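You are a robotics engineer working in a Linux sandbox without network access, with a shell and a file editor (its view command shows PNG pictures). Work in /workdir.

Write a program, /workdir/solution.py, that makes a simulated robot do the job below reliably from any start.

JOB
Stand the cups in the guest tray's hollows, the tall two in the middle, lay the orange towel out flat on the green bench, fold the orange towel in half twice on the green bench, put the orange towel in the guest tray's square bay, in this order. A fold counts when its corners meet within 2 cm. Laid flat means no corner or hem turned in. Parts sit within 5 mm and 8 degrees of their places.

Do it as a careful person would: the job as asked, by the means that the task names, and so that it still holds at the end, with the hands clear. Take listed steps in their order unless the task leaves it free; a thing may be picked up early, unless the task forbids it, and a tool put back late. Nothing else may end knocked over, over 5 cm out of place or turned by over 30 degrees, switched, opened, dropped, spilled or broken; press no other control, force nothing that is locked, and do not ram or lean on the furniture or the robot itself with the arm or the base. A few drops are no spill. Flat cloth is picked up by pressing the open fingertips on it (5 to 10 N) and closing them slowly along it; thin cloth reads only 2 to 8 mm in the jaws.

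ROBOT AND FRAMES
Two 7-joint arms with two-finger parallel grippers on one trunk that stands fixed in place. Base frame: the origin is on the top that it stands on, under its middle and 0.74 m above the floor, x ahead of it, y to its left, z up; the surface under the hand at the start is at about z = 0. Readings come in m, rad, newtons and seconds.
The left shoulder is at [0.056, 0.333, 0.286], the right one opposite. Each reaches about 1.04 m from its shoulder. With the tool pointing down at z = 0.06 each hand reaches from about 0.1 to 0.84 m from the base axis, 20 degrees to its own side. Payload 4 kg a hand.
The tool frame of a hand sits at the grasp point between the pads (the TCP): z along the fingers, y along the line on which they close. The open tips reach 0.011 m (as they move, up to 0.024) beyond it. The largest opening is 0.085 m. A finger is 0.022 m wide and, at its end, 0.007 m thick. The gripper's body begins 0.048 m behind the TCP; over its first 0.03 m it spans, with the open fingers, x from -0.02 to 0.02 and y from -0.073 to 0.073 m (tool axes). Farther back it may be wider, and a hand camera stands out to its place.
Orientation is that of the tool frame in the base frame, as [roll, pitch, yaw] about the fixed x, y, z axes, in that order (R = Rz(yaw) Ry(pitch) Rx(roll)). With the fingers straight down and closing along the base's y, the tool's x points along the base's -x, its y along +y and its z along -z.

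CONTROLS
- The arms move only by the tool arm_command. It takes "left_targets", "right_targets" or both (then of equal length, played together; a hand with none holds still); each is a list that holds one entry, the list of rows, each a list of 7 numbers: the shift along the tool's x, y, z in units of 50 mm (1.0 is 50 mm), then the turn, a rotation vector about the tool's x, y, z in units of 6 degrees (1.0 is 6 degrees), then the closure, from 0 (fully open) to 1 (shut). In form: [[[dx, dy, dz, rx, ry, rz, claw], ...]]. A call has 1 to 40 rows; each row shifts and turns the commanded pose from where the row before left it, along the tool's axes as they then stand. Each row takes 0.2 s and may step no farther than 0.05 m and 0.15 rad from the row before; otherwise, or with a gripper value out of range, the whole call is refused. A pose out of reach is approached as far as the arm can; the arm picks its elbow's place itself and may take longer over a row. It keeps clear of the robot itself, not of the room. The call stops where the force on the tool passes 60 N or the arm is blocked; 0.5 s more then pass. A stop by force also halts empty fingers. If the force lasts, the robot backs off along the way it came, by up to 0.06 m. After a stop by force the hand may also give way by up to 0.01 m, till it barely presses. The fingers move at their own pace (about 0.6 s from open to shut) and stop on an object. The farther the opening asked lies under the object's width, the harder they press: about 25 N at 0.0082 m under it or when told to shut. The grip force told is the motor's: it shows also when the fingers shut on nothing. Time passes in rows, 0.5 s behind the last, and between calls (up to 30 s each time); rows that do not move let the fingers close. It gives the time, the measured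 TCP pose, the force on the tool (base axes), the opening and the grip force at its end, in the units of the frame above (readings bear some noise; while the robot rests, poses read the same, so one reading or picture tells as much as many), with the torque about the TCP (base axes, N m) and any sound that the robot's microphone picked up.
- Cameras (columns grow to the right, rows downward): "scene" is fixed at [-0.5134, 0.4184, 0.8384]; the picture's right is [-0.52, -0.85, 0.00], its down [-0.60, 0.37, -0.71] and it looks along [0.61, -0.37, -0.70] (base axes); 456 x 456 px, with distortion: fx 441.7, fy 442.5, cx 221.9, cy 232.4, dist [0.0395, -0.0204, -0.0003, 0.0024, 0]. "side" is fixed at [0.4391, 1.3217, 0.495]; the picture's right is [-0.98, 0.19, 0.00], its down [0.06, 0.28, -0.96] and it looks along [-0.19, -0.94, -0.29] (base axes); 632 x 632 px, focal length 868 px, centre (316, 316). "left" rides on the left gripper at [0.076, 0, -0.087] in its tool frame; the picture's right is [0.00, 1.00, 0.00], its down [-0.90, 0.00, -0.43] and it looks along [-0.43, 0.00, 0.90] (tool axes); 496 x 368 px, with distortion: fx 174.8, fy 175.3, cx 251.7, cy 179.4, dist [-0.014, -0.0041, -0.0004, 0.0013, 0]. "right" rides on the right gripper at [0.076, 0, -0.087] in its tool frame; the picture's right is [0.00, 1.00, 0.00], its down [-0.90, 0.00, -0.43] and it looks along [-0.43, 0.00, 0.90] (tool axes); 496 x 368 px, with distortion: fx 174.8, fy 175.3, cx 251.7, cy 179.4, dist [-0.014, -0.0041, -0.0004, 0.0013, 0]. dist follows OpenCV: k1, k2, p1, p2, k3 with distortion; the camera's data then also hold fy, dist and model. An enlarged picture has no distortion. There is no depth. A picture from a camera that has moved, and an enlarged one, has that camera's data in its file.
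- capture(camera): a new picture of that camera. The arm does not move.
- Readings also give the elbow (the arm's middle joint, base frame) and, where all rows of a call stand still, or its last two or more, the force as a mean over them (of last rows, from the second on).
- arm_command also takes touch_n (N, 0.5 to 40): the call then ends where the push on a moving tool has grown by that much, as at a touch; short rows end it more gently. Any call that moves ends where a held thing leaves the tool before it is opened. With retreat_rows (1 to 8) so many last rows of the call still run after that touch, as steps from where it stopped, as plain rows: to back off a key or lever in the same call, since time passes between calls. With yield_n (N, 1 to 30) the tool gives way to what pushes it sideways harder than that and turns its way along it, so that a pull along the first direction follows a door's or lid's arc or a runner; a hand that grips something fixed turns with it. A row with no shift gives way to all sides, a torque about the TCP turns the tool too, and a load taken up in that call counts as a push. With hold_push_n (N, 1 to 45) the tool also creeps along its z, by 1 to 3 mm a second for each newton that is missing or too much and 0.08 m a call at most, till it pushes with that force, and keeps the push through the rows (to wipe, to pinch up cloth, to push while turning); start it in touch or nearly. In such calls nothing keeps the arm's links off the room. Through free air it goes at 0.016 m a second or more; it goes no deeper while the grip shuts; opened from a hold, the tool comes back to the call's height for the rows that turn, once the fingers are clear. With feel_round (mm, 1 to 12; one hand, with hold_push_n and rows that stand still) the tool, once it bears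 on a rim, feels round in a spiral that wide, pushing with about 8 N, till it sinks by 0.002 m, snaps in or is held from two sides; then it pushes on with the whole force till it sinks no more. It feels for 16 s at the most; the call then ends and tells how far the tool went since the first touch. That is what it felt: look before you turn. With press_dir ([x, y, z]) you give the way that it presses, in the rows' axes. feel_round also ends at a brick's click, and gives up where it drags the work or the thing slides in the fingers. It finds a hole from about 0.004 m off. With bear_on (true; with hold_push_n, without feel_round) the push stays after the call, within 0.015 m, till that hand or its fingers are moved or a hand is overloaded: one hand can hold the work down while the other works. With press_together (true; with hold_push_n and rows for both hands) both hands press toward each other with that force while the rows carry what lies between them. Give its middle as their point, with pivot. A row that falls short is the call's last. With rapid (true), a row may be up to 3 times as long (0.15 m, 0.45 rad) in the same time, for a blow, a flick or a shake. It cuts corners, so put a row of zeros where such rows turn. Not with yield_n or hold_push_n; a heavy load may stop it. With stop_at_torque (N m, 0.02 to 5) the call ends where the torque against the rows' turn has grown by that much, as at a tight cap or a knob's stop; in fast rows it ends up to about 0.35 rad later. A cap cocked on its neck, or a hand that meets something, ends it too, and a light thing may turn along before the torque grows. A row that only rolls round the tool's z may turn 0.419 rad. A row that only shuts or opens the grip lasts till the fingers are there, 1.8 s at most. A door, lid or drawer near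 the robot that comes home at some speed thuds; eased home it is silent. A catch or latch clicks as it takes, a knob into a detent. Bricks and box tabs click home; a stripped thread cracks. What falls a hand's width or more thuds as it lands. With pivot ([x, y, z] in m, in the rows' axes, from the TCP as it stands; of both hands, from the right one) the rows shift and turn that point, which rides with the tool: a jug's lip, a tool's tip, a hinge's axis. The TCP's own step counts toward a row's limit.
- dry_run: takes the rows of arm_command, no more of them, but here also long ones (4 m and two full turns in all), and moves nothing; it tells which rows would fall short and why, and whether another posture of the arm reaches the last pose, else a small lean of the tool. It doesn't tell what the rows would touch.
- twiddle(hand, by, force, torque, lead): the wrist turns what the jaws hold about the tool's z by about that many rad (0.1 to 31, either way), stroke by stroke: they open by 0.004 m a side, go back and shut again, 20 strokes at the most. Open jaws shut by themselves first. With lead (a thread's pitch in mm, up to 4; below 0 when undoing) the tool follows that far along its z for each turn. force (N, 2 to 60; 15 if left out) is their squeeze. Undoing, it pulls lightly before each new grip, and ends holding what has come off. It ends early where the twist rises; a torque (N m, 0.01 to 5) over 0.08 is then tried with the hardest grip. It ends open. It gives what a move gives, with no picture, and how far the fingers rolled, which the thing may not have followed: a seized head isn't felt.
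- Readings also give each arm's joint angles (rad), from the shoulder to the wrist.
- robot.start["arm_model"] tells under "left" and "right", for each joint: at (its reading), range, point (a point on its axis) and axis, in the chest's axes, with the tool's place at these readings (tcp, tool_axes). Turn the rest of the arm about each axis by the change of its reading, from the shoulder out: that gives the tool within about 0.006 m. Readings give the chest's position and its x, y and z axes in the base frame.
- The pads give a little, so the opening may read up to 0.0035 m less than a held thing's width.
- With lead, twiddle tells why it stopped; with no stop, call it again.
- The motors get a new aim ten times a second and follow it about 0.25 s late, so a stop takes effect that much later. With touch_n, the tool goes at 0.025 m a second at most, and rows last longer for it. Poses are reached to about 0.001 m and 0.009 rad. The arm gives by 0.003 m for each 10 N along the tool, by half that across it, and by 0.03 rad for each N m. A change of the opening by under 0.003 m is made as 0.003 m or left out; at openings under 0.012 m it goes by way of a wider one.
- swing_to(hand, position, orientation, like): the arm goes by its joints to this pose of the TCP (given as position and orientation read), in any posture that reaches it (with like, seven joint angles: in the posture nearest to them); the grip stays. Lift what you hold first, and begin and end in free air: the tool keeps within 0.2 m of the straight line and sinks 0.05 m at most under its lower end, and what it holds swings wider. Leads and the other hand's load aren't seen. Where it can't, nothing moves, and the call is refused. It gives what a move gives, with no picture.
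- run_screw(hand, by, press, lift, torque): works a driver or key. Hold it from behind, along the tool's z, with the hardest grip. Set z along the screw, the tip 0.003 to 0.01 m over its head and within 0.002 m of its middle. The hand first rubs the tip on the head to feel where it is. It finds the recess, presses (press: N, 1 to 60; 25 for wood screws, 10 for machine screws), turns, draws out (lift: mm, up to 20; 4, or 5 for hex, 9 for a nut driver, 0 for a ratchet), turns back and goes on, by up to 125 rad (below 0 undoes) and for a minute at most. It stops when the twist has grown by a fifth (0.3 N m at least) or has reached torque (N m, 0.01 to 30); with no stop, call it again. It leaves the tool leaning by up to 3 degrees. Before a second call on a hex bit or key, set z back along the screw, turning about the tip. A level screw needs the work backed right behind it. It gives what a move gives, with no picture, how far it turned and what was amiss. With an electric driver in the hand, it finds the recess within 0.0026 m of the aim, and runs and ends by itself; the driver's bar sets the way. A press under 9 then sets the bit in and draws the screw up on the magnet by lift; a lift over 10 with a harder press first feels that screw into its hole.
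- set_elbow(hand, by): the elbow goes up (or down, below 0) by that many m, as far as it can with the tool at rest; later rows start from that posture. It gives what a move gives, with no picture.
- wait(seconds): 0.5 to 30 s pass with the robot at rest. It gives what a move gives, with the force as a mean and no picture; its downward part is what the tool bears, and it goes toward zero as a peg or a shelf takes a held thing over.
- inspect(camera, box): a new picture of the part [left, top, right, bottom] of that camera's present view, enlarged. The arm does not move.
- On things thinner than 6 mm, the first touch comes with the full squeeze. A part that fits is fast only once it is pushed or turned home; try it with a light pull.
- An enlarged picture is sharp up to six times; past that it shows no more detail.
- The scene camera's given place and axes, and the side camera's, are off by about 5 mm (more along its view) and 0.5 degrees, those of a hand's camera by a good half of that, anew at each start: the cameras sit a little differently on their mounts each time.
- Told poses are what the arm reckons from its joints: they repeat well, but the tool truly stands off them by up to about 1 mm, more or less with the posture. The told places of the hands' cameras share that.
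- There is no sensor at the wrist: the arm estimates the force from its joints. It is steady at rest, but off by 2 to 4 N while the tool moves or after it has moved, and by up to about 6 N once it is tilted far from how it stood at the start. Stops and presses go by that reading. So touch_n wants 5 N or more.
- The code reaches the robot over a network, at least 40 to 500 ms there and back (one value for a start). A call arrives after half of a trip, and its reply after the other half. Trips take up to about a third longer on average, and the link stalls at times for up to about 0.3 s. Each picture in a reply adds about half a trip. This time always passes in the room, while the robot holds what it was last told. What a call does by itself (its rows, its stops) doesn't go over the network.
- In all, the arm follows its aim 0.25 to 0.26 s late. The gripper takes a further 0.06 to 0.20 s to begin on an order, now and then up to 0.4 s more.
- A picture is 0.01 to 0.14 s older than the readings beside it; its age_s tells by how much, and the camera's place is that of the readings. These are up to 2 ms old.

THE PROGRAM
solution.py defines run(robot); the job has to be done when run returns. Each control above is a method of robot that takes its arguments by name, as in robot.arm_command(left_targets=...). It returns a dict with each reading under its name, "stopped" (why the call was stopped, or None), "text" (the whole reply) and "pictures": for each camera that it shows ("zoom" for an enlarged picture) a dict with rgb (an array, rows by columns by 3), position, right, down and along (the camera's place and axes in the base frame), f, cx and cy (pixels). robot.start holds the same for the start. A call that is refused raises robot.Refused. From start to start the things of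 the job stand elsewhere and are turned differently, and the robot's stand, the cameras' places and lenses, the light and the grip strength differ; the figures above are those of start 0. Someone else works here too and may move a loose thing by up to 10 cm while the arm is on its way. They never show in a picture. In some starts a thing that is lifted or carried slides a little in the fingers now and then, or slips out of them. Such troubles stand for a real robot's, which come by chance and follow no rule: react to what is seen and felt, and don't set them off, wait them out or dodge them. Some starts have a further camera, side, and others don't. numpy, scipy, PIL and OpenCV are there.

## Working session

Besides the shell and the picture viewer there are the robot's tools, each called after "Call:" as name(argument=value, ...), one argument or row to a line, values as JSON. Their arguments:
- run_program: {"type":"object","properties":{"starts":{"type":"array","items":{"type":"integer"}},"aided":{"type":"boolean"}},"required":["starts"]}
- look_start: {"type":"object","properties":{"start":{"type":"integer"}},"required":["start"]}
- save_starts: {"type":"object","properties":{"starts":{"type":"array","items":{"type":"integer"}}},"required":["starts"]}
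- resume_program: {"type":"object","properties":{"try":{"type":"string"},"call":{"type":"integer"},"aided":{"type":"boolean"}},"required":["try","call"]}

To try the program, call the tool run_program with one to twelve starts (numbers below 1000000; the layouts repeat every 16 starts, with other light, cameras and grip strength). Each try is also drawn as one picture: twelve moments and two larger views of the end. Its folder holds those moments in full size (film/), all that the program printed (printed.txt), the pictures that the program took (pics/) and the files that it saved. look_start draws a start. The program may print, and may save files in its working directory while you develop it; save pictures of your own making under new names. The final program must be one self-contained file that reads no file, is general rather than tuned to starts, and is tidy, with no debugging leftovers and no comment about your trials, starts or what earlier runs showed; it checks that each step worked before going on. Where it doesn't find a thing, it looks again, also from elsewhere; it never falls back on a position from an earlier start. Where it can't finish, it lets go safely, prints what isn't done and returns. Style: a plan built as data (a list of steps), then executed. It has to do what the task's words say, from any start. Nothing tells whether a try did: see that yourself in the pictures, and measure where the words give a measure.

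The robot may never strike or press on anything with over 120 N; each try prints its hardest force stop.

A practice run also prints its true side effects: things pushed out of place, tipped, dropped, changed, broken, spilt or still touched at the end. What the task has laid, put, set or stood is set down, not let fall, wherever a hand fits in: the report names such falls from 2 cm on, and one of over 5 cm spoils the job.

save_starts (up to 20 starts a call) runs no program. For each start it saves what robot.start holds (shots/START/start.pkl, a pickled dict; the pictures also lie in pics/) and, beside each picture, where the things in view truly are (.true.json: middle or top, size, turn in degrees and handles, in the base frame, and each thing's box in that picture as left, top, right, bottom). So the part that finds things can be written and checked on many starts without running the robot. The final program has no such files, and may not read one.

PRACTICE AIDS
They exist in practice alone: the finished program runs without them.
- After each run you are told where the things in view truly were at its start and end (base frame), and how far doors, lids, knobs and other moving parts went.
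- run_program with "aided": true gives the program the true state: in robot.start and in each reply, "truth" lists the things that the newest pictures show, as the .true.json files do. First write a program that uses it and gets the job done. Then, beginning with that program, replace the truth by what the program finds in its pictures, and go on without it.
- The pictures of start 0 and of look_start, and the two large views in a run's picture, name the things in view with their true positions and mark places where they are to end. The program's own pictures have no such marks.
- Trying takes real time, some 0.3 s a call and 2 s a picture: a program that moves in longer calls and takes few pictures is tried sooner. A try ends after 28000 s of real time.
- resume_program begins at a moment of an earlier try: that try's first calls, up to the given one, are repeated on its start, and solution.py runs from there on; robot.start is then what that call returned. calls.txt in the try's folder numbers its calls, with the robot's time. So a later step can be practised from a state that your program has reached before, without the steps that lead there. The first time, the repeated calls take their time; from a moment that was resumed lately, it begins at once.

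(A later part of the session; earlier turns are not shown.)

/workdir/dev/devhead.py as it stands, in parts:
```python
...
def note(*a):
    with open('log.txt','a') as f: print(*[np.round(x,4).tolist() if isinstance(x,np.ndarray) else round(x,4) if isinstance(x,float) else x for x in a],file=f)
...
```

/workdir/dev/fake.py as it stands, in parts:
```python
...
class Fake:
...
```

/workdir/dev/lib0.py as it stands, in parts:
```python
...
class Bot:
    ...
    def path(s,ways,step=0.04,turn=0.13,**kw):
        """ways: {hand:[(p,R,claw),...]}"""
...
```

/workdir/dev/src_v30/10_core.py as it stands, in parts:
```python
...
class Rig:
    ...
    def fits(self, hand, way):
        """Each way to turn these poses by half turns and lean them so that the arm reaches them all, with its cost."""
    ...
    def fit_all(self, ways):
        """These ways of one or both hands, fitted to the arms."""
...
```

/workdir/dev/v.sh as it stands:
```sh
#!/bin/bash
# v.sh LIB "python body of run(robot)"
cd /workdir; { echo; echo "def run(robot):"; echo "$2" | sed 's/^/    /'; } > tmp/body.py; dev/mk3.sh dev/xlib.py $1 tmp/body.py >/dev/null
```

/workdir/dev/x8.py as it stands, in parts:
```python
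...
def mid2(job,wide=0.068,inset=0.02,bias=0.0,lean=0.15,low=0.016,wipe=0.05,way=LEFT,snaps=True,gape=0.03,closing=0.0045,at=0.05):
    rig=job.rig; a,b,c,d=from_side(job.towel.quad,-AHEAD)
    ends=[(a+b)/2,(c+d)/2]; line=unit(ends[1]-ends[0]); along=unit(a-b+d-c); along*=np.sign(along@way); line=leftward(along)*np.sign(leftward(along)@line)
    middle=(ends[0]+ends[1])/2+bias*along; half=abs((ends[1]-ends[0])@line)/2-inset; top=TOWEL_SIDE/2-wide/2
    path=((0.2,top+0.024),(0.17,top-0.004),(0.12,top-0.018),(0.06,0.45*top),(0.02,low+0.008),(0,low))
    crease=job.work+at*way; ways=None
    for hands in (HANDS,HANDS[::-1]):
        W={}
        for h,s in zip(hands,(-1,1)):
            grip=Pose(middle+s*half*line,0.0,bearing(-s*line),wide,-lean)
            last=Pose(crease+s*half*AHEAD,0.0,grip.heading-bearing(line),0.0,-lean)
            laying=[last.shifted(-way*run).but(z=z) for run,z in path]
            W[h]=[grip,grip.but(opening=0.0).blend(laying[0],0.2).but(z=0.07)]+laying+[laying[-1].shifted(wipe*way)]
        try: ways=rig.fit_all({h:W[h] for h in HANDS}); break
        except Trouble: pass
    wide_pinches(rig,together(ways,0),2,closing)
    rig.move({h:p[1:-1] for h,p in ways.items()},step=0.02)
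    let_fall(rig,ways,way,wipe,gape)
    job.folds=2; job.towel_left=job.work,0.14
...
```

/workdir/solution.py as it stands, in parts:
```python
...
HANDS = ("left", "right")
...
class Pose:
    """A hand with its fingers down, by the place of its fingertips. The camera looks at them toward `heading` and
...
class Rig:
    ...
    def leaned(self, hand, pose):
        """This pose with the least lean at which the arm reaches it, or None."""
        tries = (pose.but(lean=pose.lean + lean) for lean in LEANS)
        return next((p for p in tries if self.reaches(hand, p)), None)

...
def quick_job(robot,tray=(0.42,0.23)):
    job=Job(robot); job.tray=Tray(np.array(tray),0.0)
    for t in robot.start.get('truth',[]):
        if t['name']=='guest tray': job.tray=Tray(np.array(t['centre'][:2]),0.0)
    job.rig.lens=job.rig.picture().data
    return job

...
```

```bash
cd /workdir; cat src/45_spread.py src/50_fold.py src/60_plan.py; cat dev/xlib.py
```

```text
# ---------------------------------------------------------------- laying the towel flat

PINCH = 0.035                        # opening of the jaws for a pinch of one layer
HANG = 0.305                         # height from which the towel hangs free by an edge
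HANG_BY_CORNER = 0.41
LAYING = ((0.0, 0.275), (0.02, 0.254), (0.085, 0.236), (0.135, 0.19), (0.28, 0.043), (0.29, 0.03))  # run, height
LANDING = ((0.0, 0.0, 0.02), (-0.004, 0.012, 0.002), (0.04, 0.0, 0.002))  # onward, inward, height


def spots_near(outline, index, heading):
    """Grips near a tip of the outline that have cloth under and between both fingers, with their costs."""
    pad = np.array(list(product((-0.009, -0.003, 0.003, 0.009), (PINCH / 2 + 0.002, PINCH / 2 + 0.008))))
    between = np.array(list(product((-0.009, 0, 0.009), np.linspace(-PINCH / 2, PINCH / 2, 7))))
    offsets = 0.003 * np.array(list(product(range(-18, 19), repeat=2)))
    places = outline.line[index] + offsets[np.argsort(np.linalg.norm(offsets, axis=1))]
    spots = []
    for turn in np.radians(range(-75, 76, 15)):
        axes = np.array([toward(heading + turn), leftward(toward(heading + turn))])
        covered = [outline.cover(places[:, None] + part @ axes) for part in (between, pad, -pad)]
        good = places[(covered[0] > 0.95) & (covered[1] > 0.7) & (covered[2] > 0.7)]
        spots += [(dist(place, outline.line[index]) + 0.006 * abs(turn), Pose(place, 0.0, heading + turn, PINCH))
                  for place in good[:41:40]]
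    return sorted(spots, key=lambda spot: spot[0])


@dataclass
class Edge:
    """An edge of the towel to lift it by: the outline's points at its ends, by hand."""
    outline: Outline
    ends: dict
    inward: np.ndarray
    clean: bool

    @property
    def middle(self):
        return self.outline.line[list(self.ends.values())].mean(axis=0)

    @property
    def along(self):
        return unit(self.outline.line[self.ends["left"]] - self.outline.line[self.ends["right"]])

    @property
    def heading(self):
        return bearing(self.along) - np.pi / 2

    @property
    def onward(self):
        """Whether the edge gets laid away from the robot (1) or toward it (-1), so that the same face stays up."""
        return -np.sign(self.inward @ toward(self.heading))

    def spots(self, hand):
        if not self.clean:
            return spots_near(self.outline, self.ends[hand], self.heading)
        end, along = self.outline.line[self.ends[hand]], -SIDE[hand] * self.along
        return [(deeper, Pose(end + (0.025 + deeper) * along + (0.012 + deeper / 2) * self.inward, 0.0, self.heading, PINCH))
                for deeper in (0.0, 0.009, 0.018)]

    def way(self, hand, grip, centre):
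        """The poses of one hand: pinch, turn the edge square to the robot, hang, lay down."""
        half = dist(*self.outline.line[list(self.ends.values())]) / 2 - 0.04
        start = centre - [0.2 if self.onward > 0 else -0.165, 0]
        across = leftward(toward(grip.heading))
        shut = grip.shifted(-SIDE[hand] * np.sign(across @ self.along) * across * self.clean * PINCH / 2).but(opening=0.0)
        turning = [Pose((1 - f) * self.middle + f * start + SIDE[hand] * half * leftward(toward((1 - f) * self.heading)),
                        0.11 + f * (HANG - 0.11), grip.heading - f * self.heading, 0.0, (1 - f) * grip.lean)
                   for f in np.linspace(0, 1, 4)]
        return [grip, shut] + turning + [turning[-1].shifted([self.onward * run, 0]).but(z=z) for run, z in LAYING]


@dataclass
class Laid:
    """What the hands know of the edge that they laid down last."""
    middle: np.ndarray
    onward: float
    trusted: bool                    # it was a single hem, and laying it once more is worth a try

    def is_same(self, edge):
        return dist(edge.middle, self.middle) < 0.06


def likely_edges(outline, laid):
    """The outline's edges, those first that most likely are one hem from corner to corner."""
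    edges = []
    for cost, first, last in rank_edges(outline):
        a, b = outline.line[first], outline.line[last]
        ends = dict(zip(("right", "left"), sorted((first, last), key=lambda i: bearing(outline.line[i] + [0.1, 0]))))
        edge = Edge(outline, ends, leftward(unit(b - a)), cost < 0.012 and dist(a, b) > 0.25)
        if laid and laid.is_same(edge):
            cost += -0.01 if laid.trusted else 0.04
        edges.append((cost + 0.003 * edge.clean * abs(edge.heading), edge))
    return [edge for _, edge in sorted(edges, key=lambda pair: pair[0])]


def held_apart(ways, span):
    """These ways, with the hands so far apart from the lift on."""
    middles = [(p.xy + q.xy) / 2 for p, q in zip(*ways.values())]
    return {h: way[:2] + [p.but(xy=m + span / 2 * unit(p.xy - m)) for p, m in zip(way[2:], middles[2:])] for h, way in ways.items()}


def plan_spread(rig, edge, centre, allowed):
    """The cheapest pair of ways for this edge that keeps the arms apart, or None."""
    choices = {h: [] for h in HANDS}
    for h in HANDS:
        spots = [spot for spot in edge.spots(h) if allowed(spot[1])][:10]
        for (cost, grip), lean in product(spots, (0, 0.12, -0.12, 0.24, -0.24)):
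            choices[h] += [(cost + 0.04 * effort, way) for effort, way in rig.fits(h, edge.way(h, grip.but(lean=lean), centre))]
    slack = 0.006 if edge.clean else 0.0
    return rig.easiest_pair(choices, lambda ways: held_apart(ways, dist(ways["left"][1].xy, ways["right"][1].xy) + slack))


def spread(job, edge, ways):
    """Lift the towel by both ends of an edge, draw that edge taut and lay the towel down, dragging it out."""
    rig, grips = job.rig, together(ways, 0)
    holding = pinch(rig, grips, inner_fingers(grips) if edge.clean else both_fingers(HANDS))
    if len(holding) < 2:
        job.missed += [grips[h].xy for h in HANDS if h not in holding]
        return smooth_out(rig, {h: 0.04 for h in HANDS}, inner_fingers(grips))
    hem = edge.clean and max(rig.width(h) for h in HANDS) < 2.3 * LAYER
    job.towel_left = job.work, 0.2
    again = job.laid is not None and job.laid.is_same(edge)
    job.missed, job.laid = [], Laid((ways["left"][-1].xy + ways["right"][-1].xy) / 2, edge.onward, hem and not again)
    rig.move({h: way[2:6] for h, way in ways.items()}, step=0.035)
    show(rig, 'hang')  # DEV
    if not edge.clean and all(holds(rig, h) for h in HANDS):
        rig.move({h: way[5:6] for h, way in held_apart(ways, 0.29).items()}, step=0.003, touch_n=6)
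        ways = held_apart(ways, dist(rig.pose["left"].xy, rig.pose["right"].xy) - 0.002)
        note('SPAN', dist(rig.pose["left"].xy, rig.pose["right"].xy))  # DEV
    holding = [h for h in HANDS if holds(rig, h)]
    if len(holding) == 2:
        rig.move({h: way[6:] for h, way in ways.items()}, step=0.025)
        rig.move({h: [way[-1].shifted([edge.onward * onward, -SIDE[h] * inward]).but(z=z) for onward, inward, z in LANDING]
                  for h, way in ways.items()}, step=0.008)
        smooth_out(rig, {h: PINCH for h in HANDS}, inner_fingers(rig.pose))
    elif holding:
        job.laid = None
        rig.park(OTHER[holding[0]])
        rig.go(holding[0], *held_apart(ways, 0.001)[holding[0]][6:], step=0.025)
        smooth_out(rig, {holding[0]: PINCH}, both_fingers(holding))


def hang_out(job, tips):
    """Lift the towel by its top layer at one of these tips, so that it falls open, and lay it down at length."""
    rig, towel = job.rig, job.towel
    start = job.work - [0.23, 0]
    for index, hand in product(tips, ("right", "left")):
        outward = -towel.inward(index)
        spots = [spot for _, spot in spots_near(towel, index, bearing(outward) + np.pi / 2) if job.allows(spot)]
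        if not spots:
            continue
        grip = spots[0].but(opening=PINCH - 0.004)
        shut = grip.but(opening=0.0)
        hanging = shut.but(xy=start, z=HANG_BY_CORNER, heading=grip.heading - wrap(bearing(outward)))
        laying = ((0.02, 0.36), (0.08, 0.32), (0.36, 0.016), (0.38, 0.006))
        way = rig.fit(hand, [grip, shut.but(z=0.2), shut.blend(hanging, 0.5).but(xy=job.work, z=0.36), hanging]
                      + [hanging.shifted([run, 0]).but(z=z) for run, z in laying])
        if way:
            break
    else:
        raise Trouble("no hand gets to a corner of the towel")
    if pinch(rig, {hand: way[0]}, both_fingers([hand])):
        job.missed, job.laid, job.open_corner, job.towel_left = [], None, None, (job.work, 0.22)
        rig.go(hand, *way[1:], step=0.03)
    else:
        job.missed.append(grip.xy)
    smooth_out(rig, {hand: PINCH}, both_fingers([hand]))


def lies_flat(job):
    """Whether the towel shows its full square. The more it has been handled, the more waviness is let pass."""
    towel, slack = job.towel, min(max(job.passes - 4, 0) / 5, 1.0)
    return (towel.area > 0.0728 - 0.002 * slack and towel.bluntness.max() < 0.013 + 0.003 * slack
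            and towel.sides.min() > 0.26 - 0.008 * slack)


def flatten(job):
    """One go at the towel: spread it by an edge or, where that gets no further, let it fall open from a corner."""
    towel, job.folds = job.towel, 0
    job.passes += 1
    job.idle = 0 if towel.area > min(job.most_seen + 0.003, 0.07) else job.idle + 1
    job.most_seen = max(job.most_seen, towel.area)
    if towel.area > 0.024 or job.open_corner is None:
        for edge in likely_edges(towel, job.laid) if job.idle < 3 or job.missed else []:
            ways = plan_spread(job.rig, edge, job.work, job.allows)
            if ways:
                job.open_corner = None
                seen_plan(job, edge, ways)  # DEV
                return spread(job, edge, ways)
    sharpness = towel.angles(14) if job.open_corner is None else np.linalg.norm(towel.line - job.open_corner, axis=1)
    job.most_seen = 0.0
    note('HANGOUT')  # DEV
    hang_out(job, sorted(towel.tips(), key=lambda index: sharpness[index]))

# ---------------------------------------------------------------- folding the towel

AHEAD, LEFT = np.eye(2)
CLEAR = 0.014                        # how far outside a hem the finger that sweeps it up comes down
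ARC = 0.057                          # how high a hem rises over the ends of its way
FOLDING = ((0.2, 0.132), (0.17, 0.116), (0.12, 0.102), (0.06, 0.054), (0.02, 0.02), (0.0, 0.012))  # run to go, height
STRIP_GRIPS = ((0.0, 0.05), (-0.017, 0.05), (0.0, 0.062), (0.012, 0.042))  # shift along the hem, bite
PACKET_GRIPS = ((0.0, 0.036), (0.012, 0.046), (-0.012, 0.03), (0.0, 0.056))


def from_side(quad, way):
    """The quad's corners, starting with those of the side that faces this way."""
    return np.roll(quad, -np.argmax((quad + np.roll(quad, -1, 0)) @ way), 0)


def hem_grip(point, inward, layers, bite):
    """Open jaws astride a hem, one finger `bite` inside it on the cloth and the other, a little lower, on the bench."""
    opening = bite + CLEAR
    return Pose(point + inward * (bite - opening / 2), 0.0, bearing(inward) + np.pi / 2, opening, roll=-layers * 0.001 / opening)


def take_hem(job, grip, inward, layers):
    """Sweep a hem up against the finger that pins the cloth. Tells whether all its layers then lie plainly in the
    jaws; if not, it is stroked flat again."""
    rig = job.rig
    pinch(rig, {"left": grip}, {"left": inward}, layers, rises=(PRESS, PRESS))
    if 0.0026 < rig.width("left") < 0.0056:
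        job.regrips = 0
        return True
    job.regrips += 1
    smooth_out(rig, {"left": grip.opening}, {"left": inward}, layers)
    return False


def let_fall(rig, hands, way, wipe, opening=0.03):
    """Open the jaws, and wipe what they held over toward `way` with the finger that is behind it."""
    apart = {h: rig.pose[h].shifted(way * 0.003).but(opening=opening) for h in hands}
    rig.move({h: [rig.pose[h].blend(p, 0.5), p, p, p.shifted(way * wipe, 0.004), p.shifted(way * wipe).but(z=0.06),
                  p.shifted(way * wipe).but(z=0.11)] for h, p in apart.items()}, step=0.015)


def fold_once(job):
    """Both hands lift the middle line till the halves hang side by side, and lay them down together."""
    rig, way = job.rig, AHEAD * (job.laid.onward if job.laid else -1)
    a, b, c, d = from_side(job.towel.quad, -LEFT)
    ends = {"right": (a + b) / 2, "left": (c + d) / 2}
    line = unit(ends["left"] - ends["right"])
    crease, ways = job.work + 0.065 * way, {}
    for h in HANDS:
        grip = Pose(ends[h] - SIDE[h] * 0.02 * line + 0.002 * way, 0.0, bearing(line), 0.036)
        last = Pose(crease + SIDE[h] * (dist(*ends.values()) / 2 - 0.02) * LEFT, 0.0, np.pi / 2, 0.0)
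        laying = [last.shifted(-way * run).but(z=z) for run, z in FOLDING]
        ways[h] = [grip, grip.but(opening=0.0).blend(laying[0], 0.3).but(z=0.08)] + laying + [laying[-1].shifted(0.04 * way)]
    ways = rig.fit_all(ways)
    if len(pinch(rig, together(ways, 0), both_fingers(HANDS))) < 2:
        return smooth_out(rig, {h: 0.04 for h in HANDS}, both_fingers(HANDS))
    job.folds, job.laid, job.towel_left = 1, Laid(crease, way[0], False), (job.work, 0.18)
    rig.move({h: poses[1:3] for h, poses in ways.items()}, step=0.025)
    rig.move({h: poses[3:-1] for h, poses in ways.items()}, step=0.02)
    let_fall(rig, ways, way, 0.035)


def fold_again(job):
    """The left hand turns the strip's end that is near the tray over onto its far end, like a page."""
    rig, (shift, bite) = job.rig, STRIP_GRIPS[job.regrips % len(STRIP_GRIPS)]
    a, b, c, d = from_side(job.towel.quad, LEFT)
    inward, outward = leftward(unit(b - a)), leftward(unit(c - d))
    aside = job.laid.onward * (0.014 + shift)
    grip = hem_grip((a + b) / 2 + aside * unit(b - a), inward, 2, bite)
    start = grip.shifted(inward * grip.opening / 2).but(z=0.02, opening=0.0)
    end = Pose((c + d) / 2 + aside * unit(c - d) - outward * (bite + 0.01), 0.016,
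               grip.heading + wrap(bearing(outward) - bearing(inward)), 0.0)
    arc = [start.blend(end, (1 - np.cos(t)) / 2).shifted(up=ARC * np.sin(t)) for t in np.linspace(0, np.pi, 17)]
    stroke = [end.shifted(outward * run).but(z=z) for run, z in (
        (-0.035, 0.08), (-0.035, 0.03), (-0.035, 0.012), (bite + 0.004, 0.009), (bite + 0.004, 0.08))]
    way = rig.fit_all({"left": [grip] + arc + stroke})["left"]
    if not take_hem(job, way[0], inward, 2):
        return
    job.folds, job.open_corner = 2, c if job.laid.onward > 0 else d
    job.towel_left = (a + b + 3 * c + 3 * d) / 8, 0.14
    rig.go("left", *way[1:8], step=0.02); gaps(rig, 'up'); side_snap(rig, 'up')  # DEV
    way = way[:1] + way[8:]  # DEV
    rig.go("left", *way[1:-len(stroke)], step=0.02)
    gaps(rig, 'laid'); side_snap(rig, 'laid')  # DEV
    let_fall(rig, ["left"], 0 * outward, 0.0)
    gaps(rig, 'free'); side_snap(rig, 'free')  # DEV
    rig.go("left", *way[-len(stroke):], step=0.015)
    side_snap(rig, 'stroked')  # DEV


def carry_to_bay(job):
    """Take the packet by its fold and draw it over the tray's rim into the bay."""
    rig, (shift, bite) = job.rig, PACKET_GRIPS[job.regrips % len(PACKET_GRIPS)]
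    shift, bite = PACKET_GRIPS[(job.regrips + KK // 2 % 3) % 4]; note('VAR', 'bite', bite)  # DEV
    way = max(TRAY_SIDES @ job.tray.axes, key=lambda side: side @ LEFT)
    a, b, c, d = from_side(job.towel.quad, way)
    inward = leftward(unit(b - a))
    grip = hem_grip((a + b) / 2 + shift * unit(b - a), inward, 4, bite)
    lifted = grip.shifted(inward * grip.opening / 2 + 0.02 * way).but(z=0.045, opening=0.0, roll=0.0)
    end = Pose(job.tray.bay + way * (dist(a + b, c + d) / 4 - bite + 0.014) + shift * leftward(way), 0.021,
               grip.heading + wrap(bearing(-way) - bearing(inward)), 0.0)
    poses = rig.fit_all({"left": [grip, lifted] + [end.shifted(-way * run).but(z=z) for run, z in (
        (0.2, 0.055), (0.08, 0.05), (0.02, 0.027), (0, 0.021))]})["left"]
    if not take_hem(job, poses[0], inward, 4):
        return
    job.towel_left = job.tray.bay, 0.14
    rig.go("left", rig.pose["left"].but(z=0.02), poses[1], step=0.02)
    gaps(rig, 'pinched'); side_snap(rig, 'packet')  # DEV
    rig.go("left", *poses[2:], step=0.02)
    gaps(rig, 'laid')  # DEV
    let_fall(rig, ["left"], way, 0.02, 0.026)


def has_size(towel, length, width, over):
    """Whether the outline is a rectangle of this size, none of whose sides is more than `over` too long."""
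    excess = np.sort(np.linalg.norm(towel.quad - np.roll(towel.quad, 1, 0), axis=1)) - [width, width, length, length]
    return excess.min() > -0.016 and excess.max() < over


def folded_once(job):
    return job.folds == 1 and has_size(job.towel, TOWEL_SIDE, TOWEL_SIDE / 2, 0.03)


def folded_twice(job):
    return job.folds == 2 and has_size(job.towel, TOWEL_SIDE / 2, TOWEL_SIDE / 2, 0.03)


def lies_in_bay(job):
    return folded_twice(job) and job.tray.in_bay(job.towel.line, 0.0).all()

# ---------------------------------------------------------------- the plan

class Job:
    """The robot, and what it knows of the things."""

    def __init__(self, robot):
        self.rig = Rig(robot)
        self.tray = None
        self.seated, self.loose = [], []
        self.towel = None            # its outline at the last look
        self.towel_left = None       # middle and half size of the square that it was left in
        self.folds = 0
        self.laid = None
        self.open_corner = None      # where the corners of the folded towel meet
        self.missed = []             # places where a pinch caught nothing
        self.regrips = 0             # grips on a hem that were given up since the last good one
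        self.passes = self.idle = 0
        self.most_seen = 0.0

    @property
    def work(self):
        """The place on the bench, beside the tray, where the towel is laid out."""
        return np.array([min(0.43, self.tray.centre[0] + 0.04), min(0.0, self.tray.centre[1] - 0.31)])

    def allows(self, grip):
        return not self.tray.covers(grip.xy, 0.03) and all(dist(grip.xy, place) > 0.009 for place in self.missed)


@dataclass(frozen=True)
class Step:
    name: str
    look: Callable                   # takes in the things
    done: Callable                   # whether they are as the step is to leave them
    act: Callable                    # makes one attempt
    tries: int
    ready: Callable = None           # whether an attempt can start from them; if not, the towel is laid flat anew


LAY_FLAT = Step("lay the towel flat", look_at_towel, lies_flat, flatten, 14)
PLAN = [
    Step("stand the cups in the tray", look_at_cups, lambda job: len(job.seated) == len(HOLLOWS), seat_a_cup, 12),
    LAY_FLAT,
    Step("fold the towel in half", look_at_towel, folded_once, fold_once, 3, lambda job: job.folds == 0 and lies_flat(job)),
    Step("fold it in half again", look_at_towel, folded_twice, fold_again, 4, folded_once),
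    Step("put it in the tray's bay", look_at_towel, lies_in_bay, carry_to_bay, 4, folded_twice),
]
RESTARTS = 0


def recover(rig):
    """After a move that went wrong: open the hands, raise them and bring the arms to their usual posture."""
    for h in HANDS:
        try:
            apart = rig.pose[h].but(opening=min(rig.width(h) + 0.016, MAX_OPENING))
            if apart.z < HOVER - 0.005:
                rig.go(h, apart, apart, apart, apart.drawn_back(HOVER))
            rig.unwind(h)
        except Trouble as trouble:
            print(f"clearing the {h} hand: {trouble}")


def carry_out(job, step, seen):
    """Look and act till the step is done; tells whether it is. `seen` says that the last look still holds."""
    for tries_left in range(step.tries, -1, -1):
        try:
            if not seen:
                step.look(job)
            seen = False
            if step.done(job):
                return True
            if not tries_left or step.ready and not step.ready(job):
                return False
            step.act(job)
        except Trouble as trouble:
            print(f"{step.name}: {trouble}")
            note('TROUBLE', step.name, trouble)  # DEV
            recover(job.rig)
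    return False


def run(robot):
    job = Job(robot)
    recover(job.rig)
    index, restarts, last = 0, RESTARTS, None
    while index < len(PLAN):
        step = PLAN[index]
        if carry_out(job, step, seen=last is not None and last.look is step.look):
            note('DONE', step.name)  # DEV
            index, last = index + 1, step
        elif step.ready and restarts:
            index, restarts, last = PLAN.index(LAY_FLAT), restarts - 1, None
        else:
            break
    recover(job.rig)
    print("not done: " + "; ".join(step.name for step in PLAN[index:]) if index < len(PLAN) else "done")

# ---- experiment helpers
def snap(rig,tag,look,half,cam='right'):
    position,axes=rig.measured(cam); lens=rig.lens
    pts=look+half*np.array(list(product((-1,1),(-1,1),(-0.5,0.5))))
    seen=(pts-position-axes@CAMERA_PLACE)@axes@CAMERA_AXES
    px=[lens['cx'],lens['cy']]+lens['f']*seen[:,:2]/np.maximum(seen[:,2:],0.02)
    size=np.array(lens['rgb'].shape[1::-1]); low=np.clip(px.min(0),0,size-40); high=np.clip(px.max(0),low+40,size)
    d=rig.call('inspect',camera=cam,box=[int(v) for v in (*low,*high)])['pictures']['zoom']
    COUNT[0]+=1; im=np.ascontiguousarray(np.asarray(d['rgb'])[...,::-1]); cv2.putText(im,f'{tag} w{1000*rig.width("left"):.1f}',(5,25),0,0.9,(255,0,0),2); cv2.imwrite(f'p{COUNT[0]:02d}_{tag}.png',im)
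def quick_job(robot,tray=(0.42,0.23)):
    job=Job(robot); job.tray=Tray(np.array(tray),0.0)
    for t in robot.start.get('truth',[]):
        if t['name']=='guest tray': job.tray=Tray(np.array(t['centre'][:2]),0.0)
    job.rig.lens=job.rig.picture().data
    return job
```

```bash
cd /workdir; cat tmp/body.py; cat dev/fake.py; cat dev/rs.py; cat > dev/fk7.py <<'E'
import sys,os,glob; sys.path[:0]=['/workdir','/workdir/dev']; os.chdir('/workdir/tmp')
import solution as S,fake,numpy as np
from solution import *
S.snap=lambda *a,**k:None
V=lambda t:sorted(glob.glob(f'/workdir/runs/030_start10/v*_{t}.pkl'))
job=S.quick_job(fake.Fake(10,V('fold1')[:1]+V('fold2')[:1]*2+V('bay')[:1]*3)); job.folds=1; job.towel_left=job.work,0.18
rig=job.rig; print(job.work)
for x in (0.3,0.35,0.4,0.45,0.5):
  for y in (-0.3,-0.25,-0.2,-0.15,-0.1,0,0.1):
    print(x,y,[ (h,[round(np.degrees(p.lean)) if p else None for p in [rig.leaned(h,Pose(np.array([x,y]),0.12,H,0.0,-0.15)) for H in (0,np.pi,-np.pi,2*np.pi,-2*np.pi)]]) for h in HANDS])
E
python3 dev/fk7.py
```

```text
def run(robot):
    job=to_fold1(robot)
    if not job: return
    note('VAR',KK%2,KK//2%2)
    mid2(job); look_at_towel(job)
    tidy(job,iron=0.015*(KK%2),push=0.04+0.015*(KK%2)); look_at_towel(job)
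    carry5(job,tilt=0.5*(KK//2%2)); look_at_towel(job)
    tidy(job,iron=0.01*(KK%2),push=0.012+0.01*(KK%2),floor=BAY_FLOOR,depth=0.0007,clear=0.006,tag='B'); look_at_towel(job); things(job.rig,'end')
"""A kinematics-free stand-in for the robot, to catch plain bugs before a run."""
import pickle,numpy as np,sys,os,json
from scipy.spatial.transform import Rotation as R
class Refused(Exception): pass
class Fake:
    Refused=Refused
    def __init__(s,k,views=()):
        s.start=pickle.load(open(f'/workdir/shots/{k}/start.pkl','rb')); s.st={k:v for k,v in s.start.items() if k!='pictures'}; s.views=list(views); s.t=0
    def reply(s,**k): return {**s.st,'stopped':None,'text':'','t':round(s.t,1),'pictures':{},**k}
    def arm_command(s,left_targets=None,right_targets=None,**o):
        if left_targets and right_targets: assert len(left_targets[0])==len(right_targets[0])
        for h,T in(('left',left_targets),('right',right_targets)):
            if not T: continue
            assert 1<=len(T[0])<=40
            p=np.array(s.st[h+'_position']); A=R.from_euler('xyz',s.st[h+'_orientation'])
            for n,r in enumerate(T[0]):
                if o.get('touch_n') and n>4: break
                assert np.linalg.norm(r[:3])<=1.0 and np.linalg.norm(r[3:6])*np.radians(6)<=0.15,(r,)
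                p=p+A.apply(np.array(r[:3])*0.05); y0=A.as_euler('ZYX')[0]; A=A*R.from_rotvec(np.radians(6)*np.array(r[3:6]))
            s.st[h+'_position']=p.tolist(); s.st[h+'_orientation']=A.as_euler('xyz').tolist(); s.st[h+'_width']=max(0.085*(1-r[6]),0.009); q=list(s.st[h+'_joint angles']); q[4]=0
            sd=1 if h=='left' else -1; hd=np.arctan2(*(-A.as_matrix()[1::-1,0])); q[6]=np.pi-(sd*(hd-np.arctan2(p[1]-0.33*sd,p[0]-0.06)))%(2*np.pi); s.st[h+'_joint angles']=q
        s.t+=0.2*len((left_targets or right_targets)[0])+0.5
        return s.reply(stopped='touch' if o.get('touch_n') else None)
    def set_elbow(s,**k): return s.reply()
    def wait(s,**k): return s.reply()
    def swing_to(s,hand,position,orientation,like): s.st[hand+'_position']=position; s.st[hand+'_orientation']=orientation; s.st[hand+'_joint angles']=like; return s.reply()
    def capture(s,camera): return s.reply(pictures={camera:s.start['pictures'][camera]})
    def inspect(s,camera,box):
        d=pickle.load(open(s.views.pop(0),'rb'))
        if d.get('truth'): s.st['truth']=[d['truth']]
        return s.reply(pictures={'zoom':d})
"""rs.py N W runs...: summary and snaps of resumed runs"""
import sys,glob,re,ast,numpy as np
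from PIL import Image,ImageDraw
n,w=int(sys.argv[1]),int(sys.argv[2]); h=w*3//4; ds=[d for r in sys.argv[3:] for d in sorted(glob.glob(f'/workdir/runs/{r}*'),key=lambda d:int(d.split('start')[1]))]
rows=[]
for d in ds:
    out=[d.split('/')[-1]]
    for l in open(d+'/log.txt'):
        m=re.match(r'GAPS (\S+) along (\[.*?\]) across (\[.*?\]) (\S+) (\S+) z (\[.*?\])',l)
        if m:
            C=np.array([ast.literal_eval(m[2]),ast.literal_eval(m[3]),ast.literal_eval(m[6])]).T; D=np.linalg.norm(C[:,None]-C,axis=-1)
            out.append(f"{m[1]}={np.sort(D,axis=1)[:,1].max() if D.max()>150 else D.max():.0f}(z{float(m[5])*1e3:.0f})")
            if m[1] in('2','bay'): o=np.argsort(C[:,2]); out.append(' '.join(','.join(str(v) for v in (C[i]-C[o[0]])*[1,-1,1]) for i in o[1:]).join('[]'))
        if l.startswith('W '): v=l.split(); out.append(f'w{1e3*float(v[2]):.1f}g{float(v[3]):.0f}')
        if l.startswith(('TROUBLE','VAR','BAY')) or 'Error' in l: out.append(l.strip())
        if l.startswith('HELD'): out.append('H'+'/'.join(str(round(1e3*x,1)) for x in ast.literal_eval(l[5:])))
    print(*out)
    fs=sorted(glob.glob(d+'/p??_*.png')); rows+=[fs[i:i+n] for i in range(0,len(fs),n)] if n else []
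if n:
  W=Image.new('RGB',(n*w,h*max(len(rows),1)))
  for r,fs in enumerate(rows):
    for i,f in enumerate(fs):
        im=Image.open(f).convert('RGB'); im=im.rotate(180) if '_s-' not in f else im; im.thumbnail((w,h),Image.LANCZOS); ImageDraw.Draw(im).text((2,2),f.split('/')[-2]+' '+f.split('/')[-1][:-4],fill=(0,0,255)); W.paste(im,(w*i,h*r))
  W.save('/workdir/tmp/m.png')
[ 0.43 -0.08]
0.3 -0.3 [('left', [-9, -9, None, None, None]), ('right', [None, None, -9, None, None])]
0.3 -0.25 [('left', [-9, -9, None, None, None]), ('right', [-6, None, -9, None, None])]
0.3 -0.2 [('left', [-9, -9, None, None, None]), ('right', [-9, None, -9, None, None])]
0.3 -0.15 [('left', [-9, -9, None, None, None]), ('right', [-9, None, -9, None, None])]
0.3 -0.1 [('left', [-9, -9, None, None, None]), ('right', [-9, None, -9, None, None])]
0.3 0 [('left', [-9, -9, None, None, None]), ('right', [-9, None, -9, None, None])]
0.3 0.1 [('left', [-9, -9, None, None, None]), ('right', [-9, None, -9, None, None])]
0.35 -0.3 [('left', [-9, 0, None, None, None]), ('right', [None, None, -9, None, None])]
0.35 -0.25 [('left', [-9, -9, None, None, None]), ('right', [-9, None, -9, None, None])]
0.35 -0.2 [('left', [-9, -9, None, None, None]), ('right', [-9, None, -9, None, None])]
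0.35 -0.15 [('left', [-9, -9, None, None, None]), ('right', [-9, None, -9, None, None])]
0.35 -0.1 [('left', [-9, -9, None, None, None]), ('right', [-9, None, -9, None, None])]
0.35 0 [('left', [-9, -9, None, None, None]), ('right', [-9, None, -9, None, None])]
0.35 0.1 [('left', [-9, -9, None, None, None]), ('right', [-9, None, -9, None, None])]
0.4 -0.3 [('left', [-9, 9, None, None, None]), ('right', [None, None, -9, None, None])]
0.4 -0.25 [('left', [-9, -6, None, None, None]), ('right', [-9, None, -9, None, None])]
0.4 -0.2 [('left', [-9, -9, None, None, None]), ('right', [-9, None, -9, None, None])]
0.4 -0.15 [('left', [-9, -9, None, None, None]), ('right', [-9, None, -9, None, None])]
0.4 -0.1 [('left', [-9, -9, None, None, None]), ('right', [-9, None, -9, None, None])]
0.4 0 [('left', [-9, -9, None, None, None]), ('right', [-9, None, -9, None, None])]
0.4 0.1 [('left', [-9, -9, None, None, None]), ('right', [-9, None, -9, None, None])]
0.45 -0.3 [('left', [-18, None, None, None, None]), ('right', [None, None, -9, None, None])]
0.45 -0.25 [('left', [-9, 3, None, None, None]), ('right', [-9, None, -9, None, None])]
0.45 -0.2 [('left', [-9, -9, None, None, None]), ('right', [-9, None, -9, None, None])]
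0.45 -0.15 [('left', [-9, -9, None, None, None]), ('right', [-9, None, -9, None, None])]
0.45 -0.1 [('left', [-9, -9, None, None, None]), ('right', [-9, None, -9, None, None])]
0.45 0 [('left', [-9, -9, None, None, None]), ('right', [-9, None, -9, None, None])]
0.45 0.1 [('left', [-9, -9, None, None, None]), ('right', [-9, None, -9, None, None])]
0.5 -0.3 [('left', [-24, None, None, None, None]), ('right', [None, None, -9, None, None])]
0.5 -0.25 [('left', [-12, None, None, None, None]), ('right', [-9, None, -9, None, None])]
0.5 -0.2 [('left', [-9, 0, None, None, None]), ('right', [-9, None, -9, None, None])]
0.5 -0.15 [('left', [-9, -9, None, None, None]), ('right', [-9, None, -9, None, None])]
0.5 -0.1 [('left', [-9, -9, None, None, None]), ('right', [-9, None, -9, None, None])]
0.5 0 [('left', [-9, -9, None, None, None]), ('right', [-9, None, -9, None, None])]
0.5 0.1 [('left', [-9, -9, None, None, None]), ('right', [-9, None, -9, None, None])]
```

```bash
cd /workdir; python3 - <<'E'
import re
s=open('dev/x8.py').read()
s=s.replace("path=((0.2,top+0.024),(0.17,top-0.004),(0.12,top-0.018),(0.06,0.45*top),(0.02,low+0.008),(0,low))","path=((0.15,top+0.024),(0.135,top+0.0),(0.105,top-0.016),(0.058,0.5*top),(0.02,low+0.008),(0,low))")
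s=s.replace("        try: ways=rig.fit_all({h:W[h] for h in HANDS}); break\n        except Trouble: pass\n","        try: ways=rig.fit_all({h:W[h] for h in HANDS}); break\n        except Trouble: note('NOFIT',hands,[len(list(rig.fits(h,W[h]))) for h in HANDS])\n")
open('dev/x8.py','w').write(s)
E
dev/v.sh dev/x8.py "$(sed -n '3,$p' tmp/body.py | sed 's/^    //')"; python3 dev/fk6.py 2>&1 | tail -30; grep NOFIT tmp/log.txt
```

```text
.67 q[-0.6,0.4,-1.1,1.5,0.0,1.5,-0.6] | r [0.38,-0.48,0.231] F[0.0,0.0,0.0] w0.085 g0.1 ez0
HELD [0.009]
  t 75.2 arm | l [0.452,0.2671,0.0389] F[0.0,0.0,0.0] w0.009 g0.0 ez0.67 q[-0.6,0.4,-1.1,1.5,0.0,1.5,-0.2] | r [0.38,-0.48,0.231] F[0.0,0.0,0.0] w0.085 g0.1 ez0
  t 78.3 arm | l [0.452,0.3099,0.1306] F[0.0,0.0,0.0] w0.026000000000000002 g0.0 ez0.67 q[-0.6,0.4,-1.1,1.5,0.0,1.5,-0.1] | r [0.38,-0.48,0.231] F[0.0,0.0,0.0] 
  t 84.4 arm | l [0.472,0.23,0.341] F[0.0,0.0,0.0] w0.085 g0.0 ez0.67 q[-0.6,0.4,-1.1,1.5,0.0,1.5,2.4] | r [0.38,-0.48,0.231] F[0.0,0.0,0.0] w0.085 g0.1 ez0.69 
SIZE [137, 138, 144, 137] [2, 1, 6, 1]
BAY [3, 2] [5, -1] 3
  t 87.3 arm | l [0.455,0.2169,0.121] F[0.0,0.0,0.0] w0.085 g0.0 ez0.67 q[-0.6,0.4,-1.1,1.5,0.0,1.5,1.3] | r [0.38,-0.48,0.231] F[0.0,0.0,0.0] w0.085 g0.1 ez0.6
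  t 88.8 arm | l [0.455,0.2169,0.0191] F[0.0,0.0,0.0] w0.085 g0.0 ez0.67 q[-0.6,0.4,-1.1,1.5,0.0,1.5,1.3] | r [0.38,-0.48,0.231] F[0.0,0.0,0.0] w0.085 g0.1 ez0.
  t 91.5 arm | l [0.455,0.2019,0.0471] F[0.0,0.0,0.0] w0.085 g0.0 ez0.67 q[-0.6,0.4,-1.1,1.5,0.0,1.5,1.3] | r [0.38,-0.48,0.231] F[0.0,0.0,0.0] w0.085 g0.1 ez0.
  t 92.4 arm | l [0.455,0.134,0.052] F[0.0,0.0,0.0] w0.085 g0.0 ez0.67 q[-0.6,0.4,-1.1,1.5,0.0,1.5,1.1] | r [0.38,-0.48,0.231] F[0.0,0.0,0.0] w0.085 g0.1 ez0.69
  t 93.5 arm | l [0.455,0.134,0.0148] F[0.0,0.0,0.0] w0.085 g0.0 ez0.67 q[-0.6,0.4,-1.1,1.5,0.0,1.5,1.1] | r [0.38,-0.48,0.231] F[0.0,0.0,0.0] w0.085 g0.1 ez0.6
TOUCH 0.0038 0.0 [0.0, 0.0, 0.0] [0.0, 0.0, 0.0]
  t 95.6 arm | l [0.455,0.1591,0.0118] F[0.0,0.0,0.0] w0.085 g0.0 ez0.67 q[-0.6,0.4,-1.1,1.5,0.0,1.5,1.2] | r [0.38,-0.48,0.231] F[0.0,0.0,0.0] w0.085 g0.1 ez0.
  t 97.1 arm | l [0.455,0.1759,0.0118] F[0.0,0.0,0.0] w0.085 g0.0 ez0.67 q[-0.6,0.4,-1.1,1.5,0.0,1.5,1.2] | r [0.38,-0.48,0.231] F[0.0,0.0,0.0] w0.085 g0.1 ez0.
  t 99.2 arm | l [0.455,0.1679,0.0918] F[0.0,0.0,0.0] w0.085 g0.0 ez0.67 q[-0.6,0.4,-1.1,1.5,0.0,1.5,1.2] | r [0.38,-0.48,0.231] F[0.0,0.0,0.0] w0.085 g0.1 ez0.
  t 101.1 arm | l [0.455,0.2169,0.121] F[0.0,0.0,0.0] w0.085 g0.0 ez0.67 q[-0.6,0.4,-1.1,1.5,0.0,1.5,1.3] | r [0.38,-0.48,0.231] F[0.0,0.0,0.0] w0.085 g0.1 ez0.
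  t 102.2 arm | l [0.455,0.1389,0.052] F[0.0,0.0,0.0] w0.085 g0.0 ez0.67 q[-0.6,0.4,-1.1,1.5,0.0,1.5,1.1] | r [0.38,-0.48,0.231] F[0.0,0.0,0.0] w0.085 g0.1 ez0.
  t 103.3 arm | l [0.455,0.1389,0.0148] F[0.0,0.0,0.0] w0.085 g0.0 ez0.67 q[-0.6,0.4,-1.1,1.5,0.0,1.5,1.1] | r [0.38,-0.48,0.231] F[0.0,0.0,0.0] w0.085 g0.1 ez0
TOUCH 0.0038 0.0 [0.0, 0.0, 0.0] [0.0, 0.0, 0.0]
  t 105.6 arm | l [0.455,0.1701,0.0118] F[0.0,0.0,0.0] w0.085 g0.0 ez0.67 q[-0.6,0.4,-1.1,1.5,0.0,1.5,1.2] | r [0.38,-0.48,0.231] F[0.0,0.0,0.0] w0.085 g0.1 ez0
  t 107.3 arm | l [0.455,0.1909,0.0118] F[0.0,0.0,0.0] w0.085 g0.0 ez0.67 q[-0.6,0.4,-1.1,1.5,0.0,1.5,1.2] | r [0.38,-0.48,0.231] F[0.0,0.0,0.0] w0.085 g0.1 ez0
  t 109.4 arm | l [0.455,0.1829,0.0918] F[0.0,0.0,0.0] w0.085 g0.0 ez0.67 q[-0.6,0.4,-1.1,1.5,0.0,1.5,1.2] | r [0.38,-0.48,0.231] F[0.0,0.0,0.0] w0.085 g0.1 ez0
```

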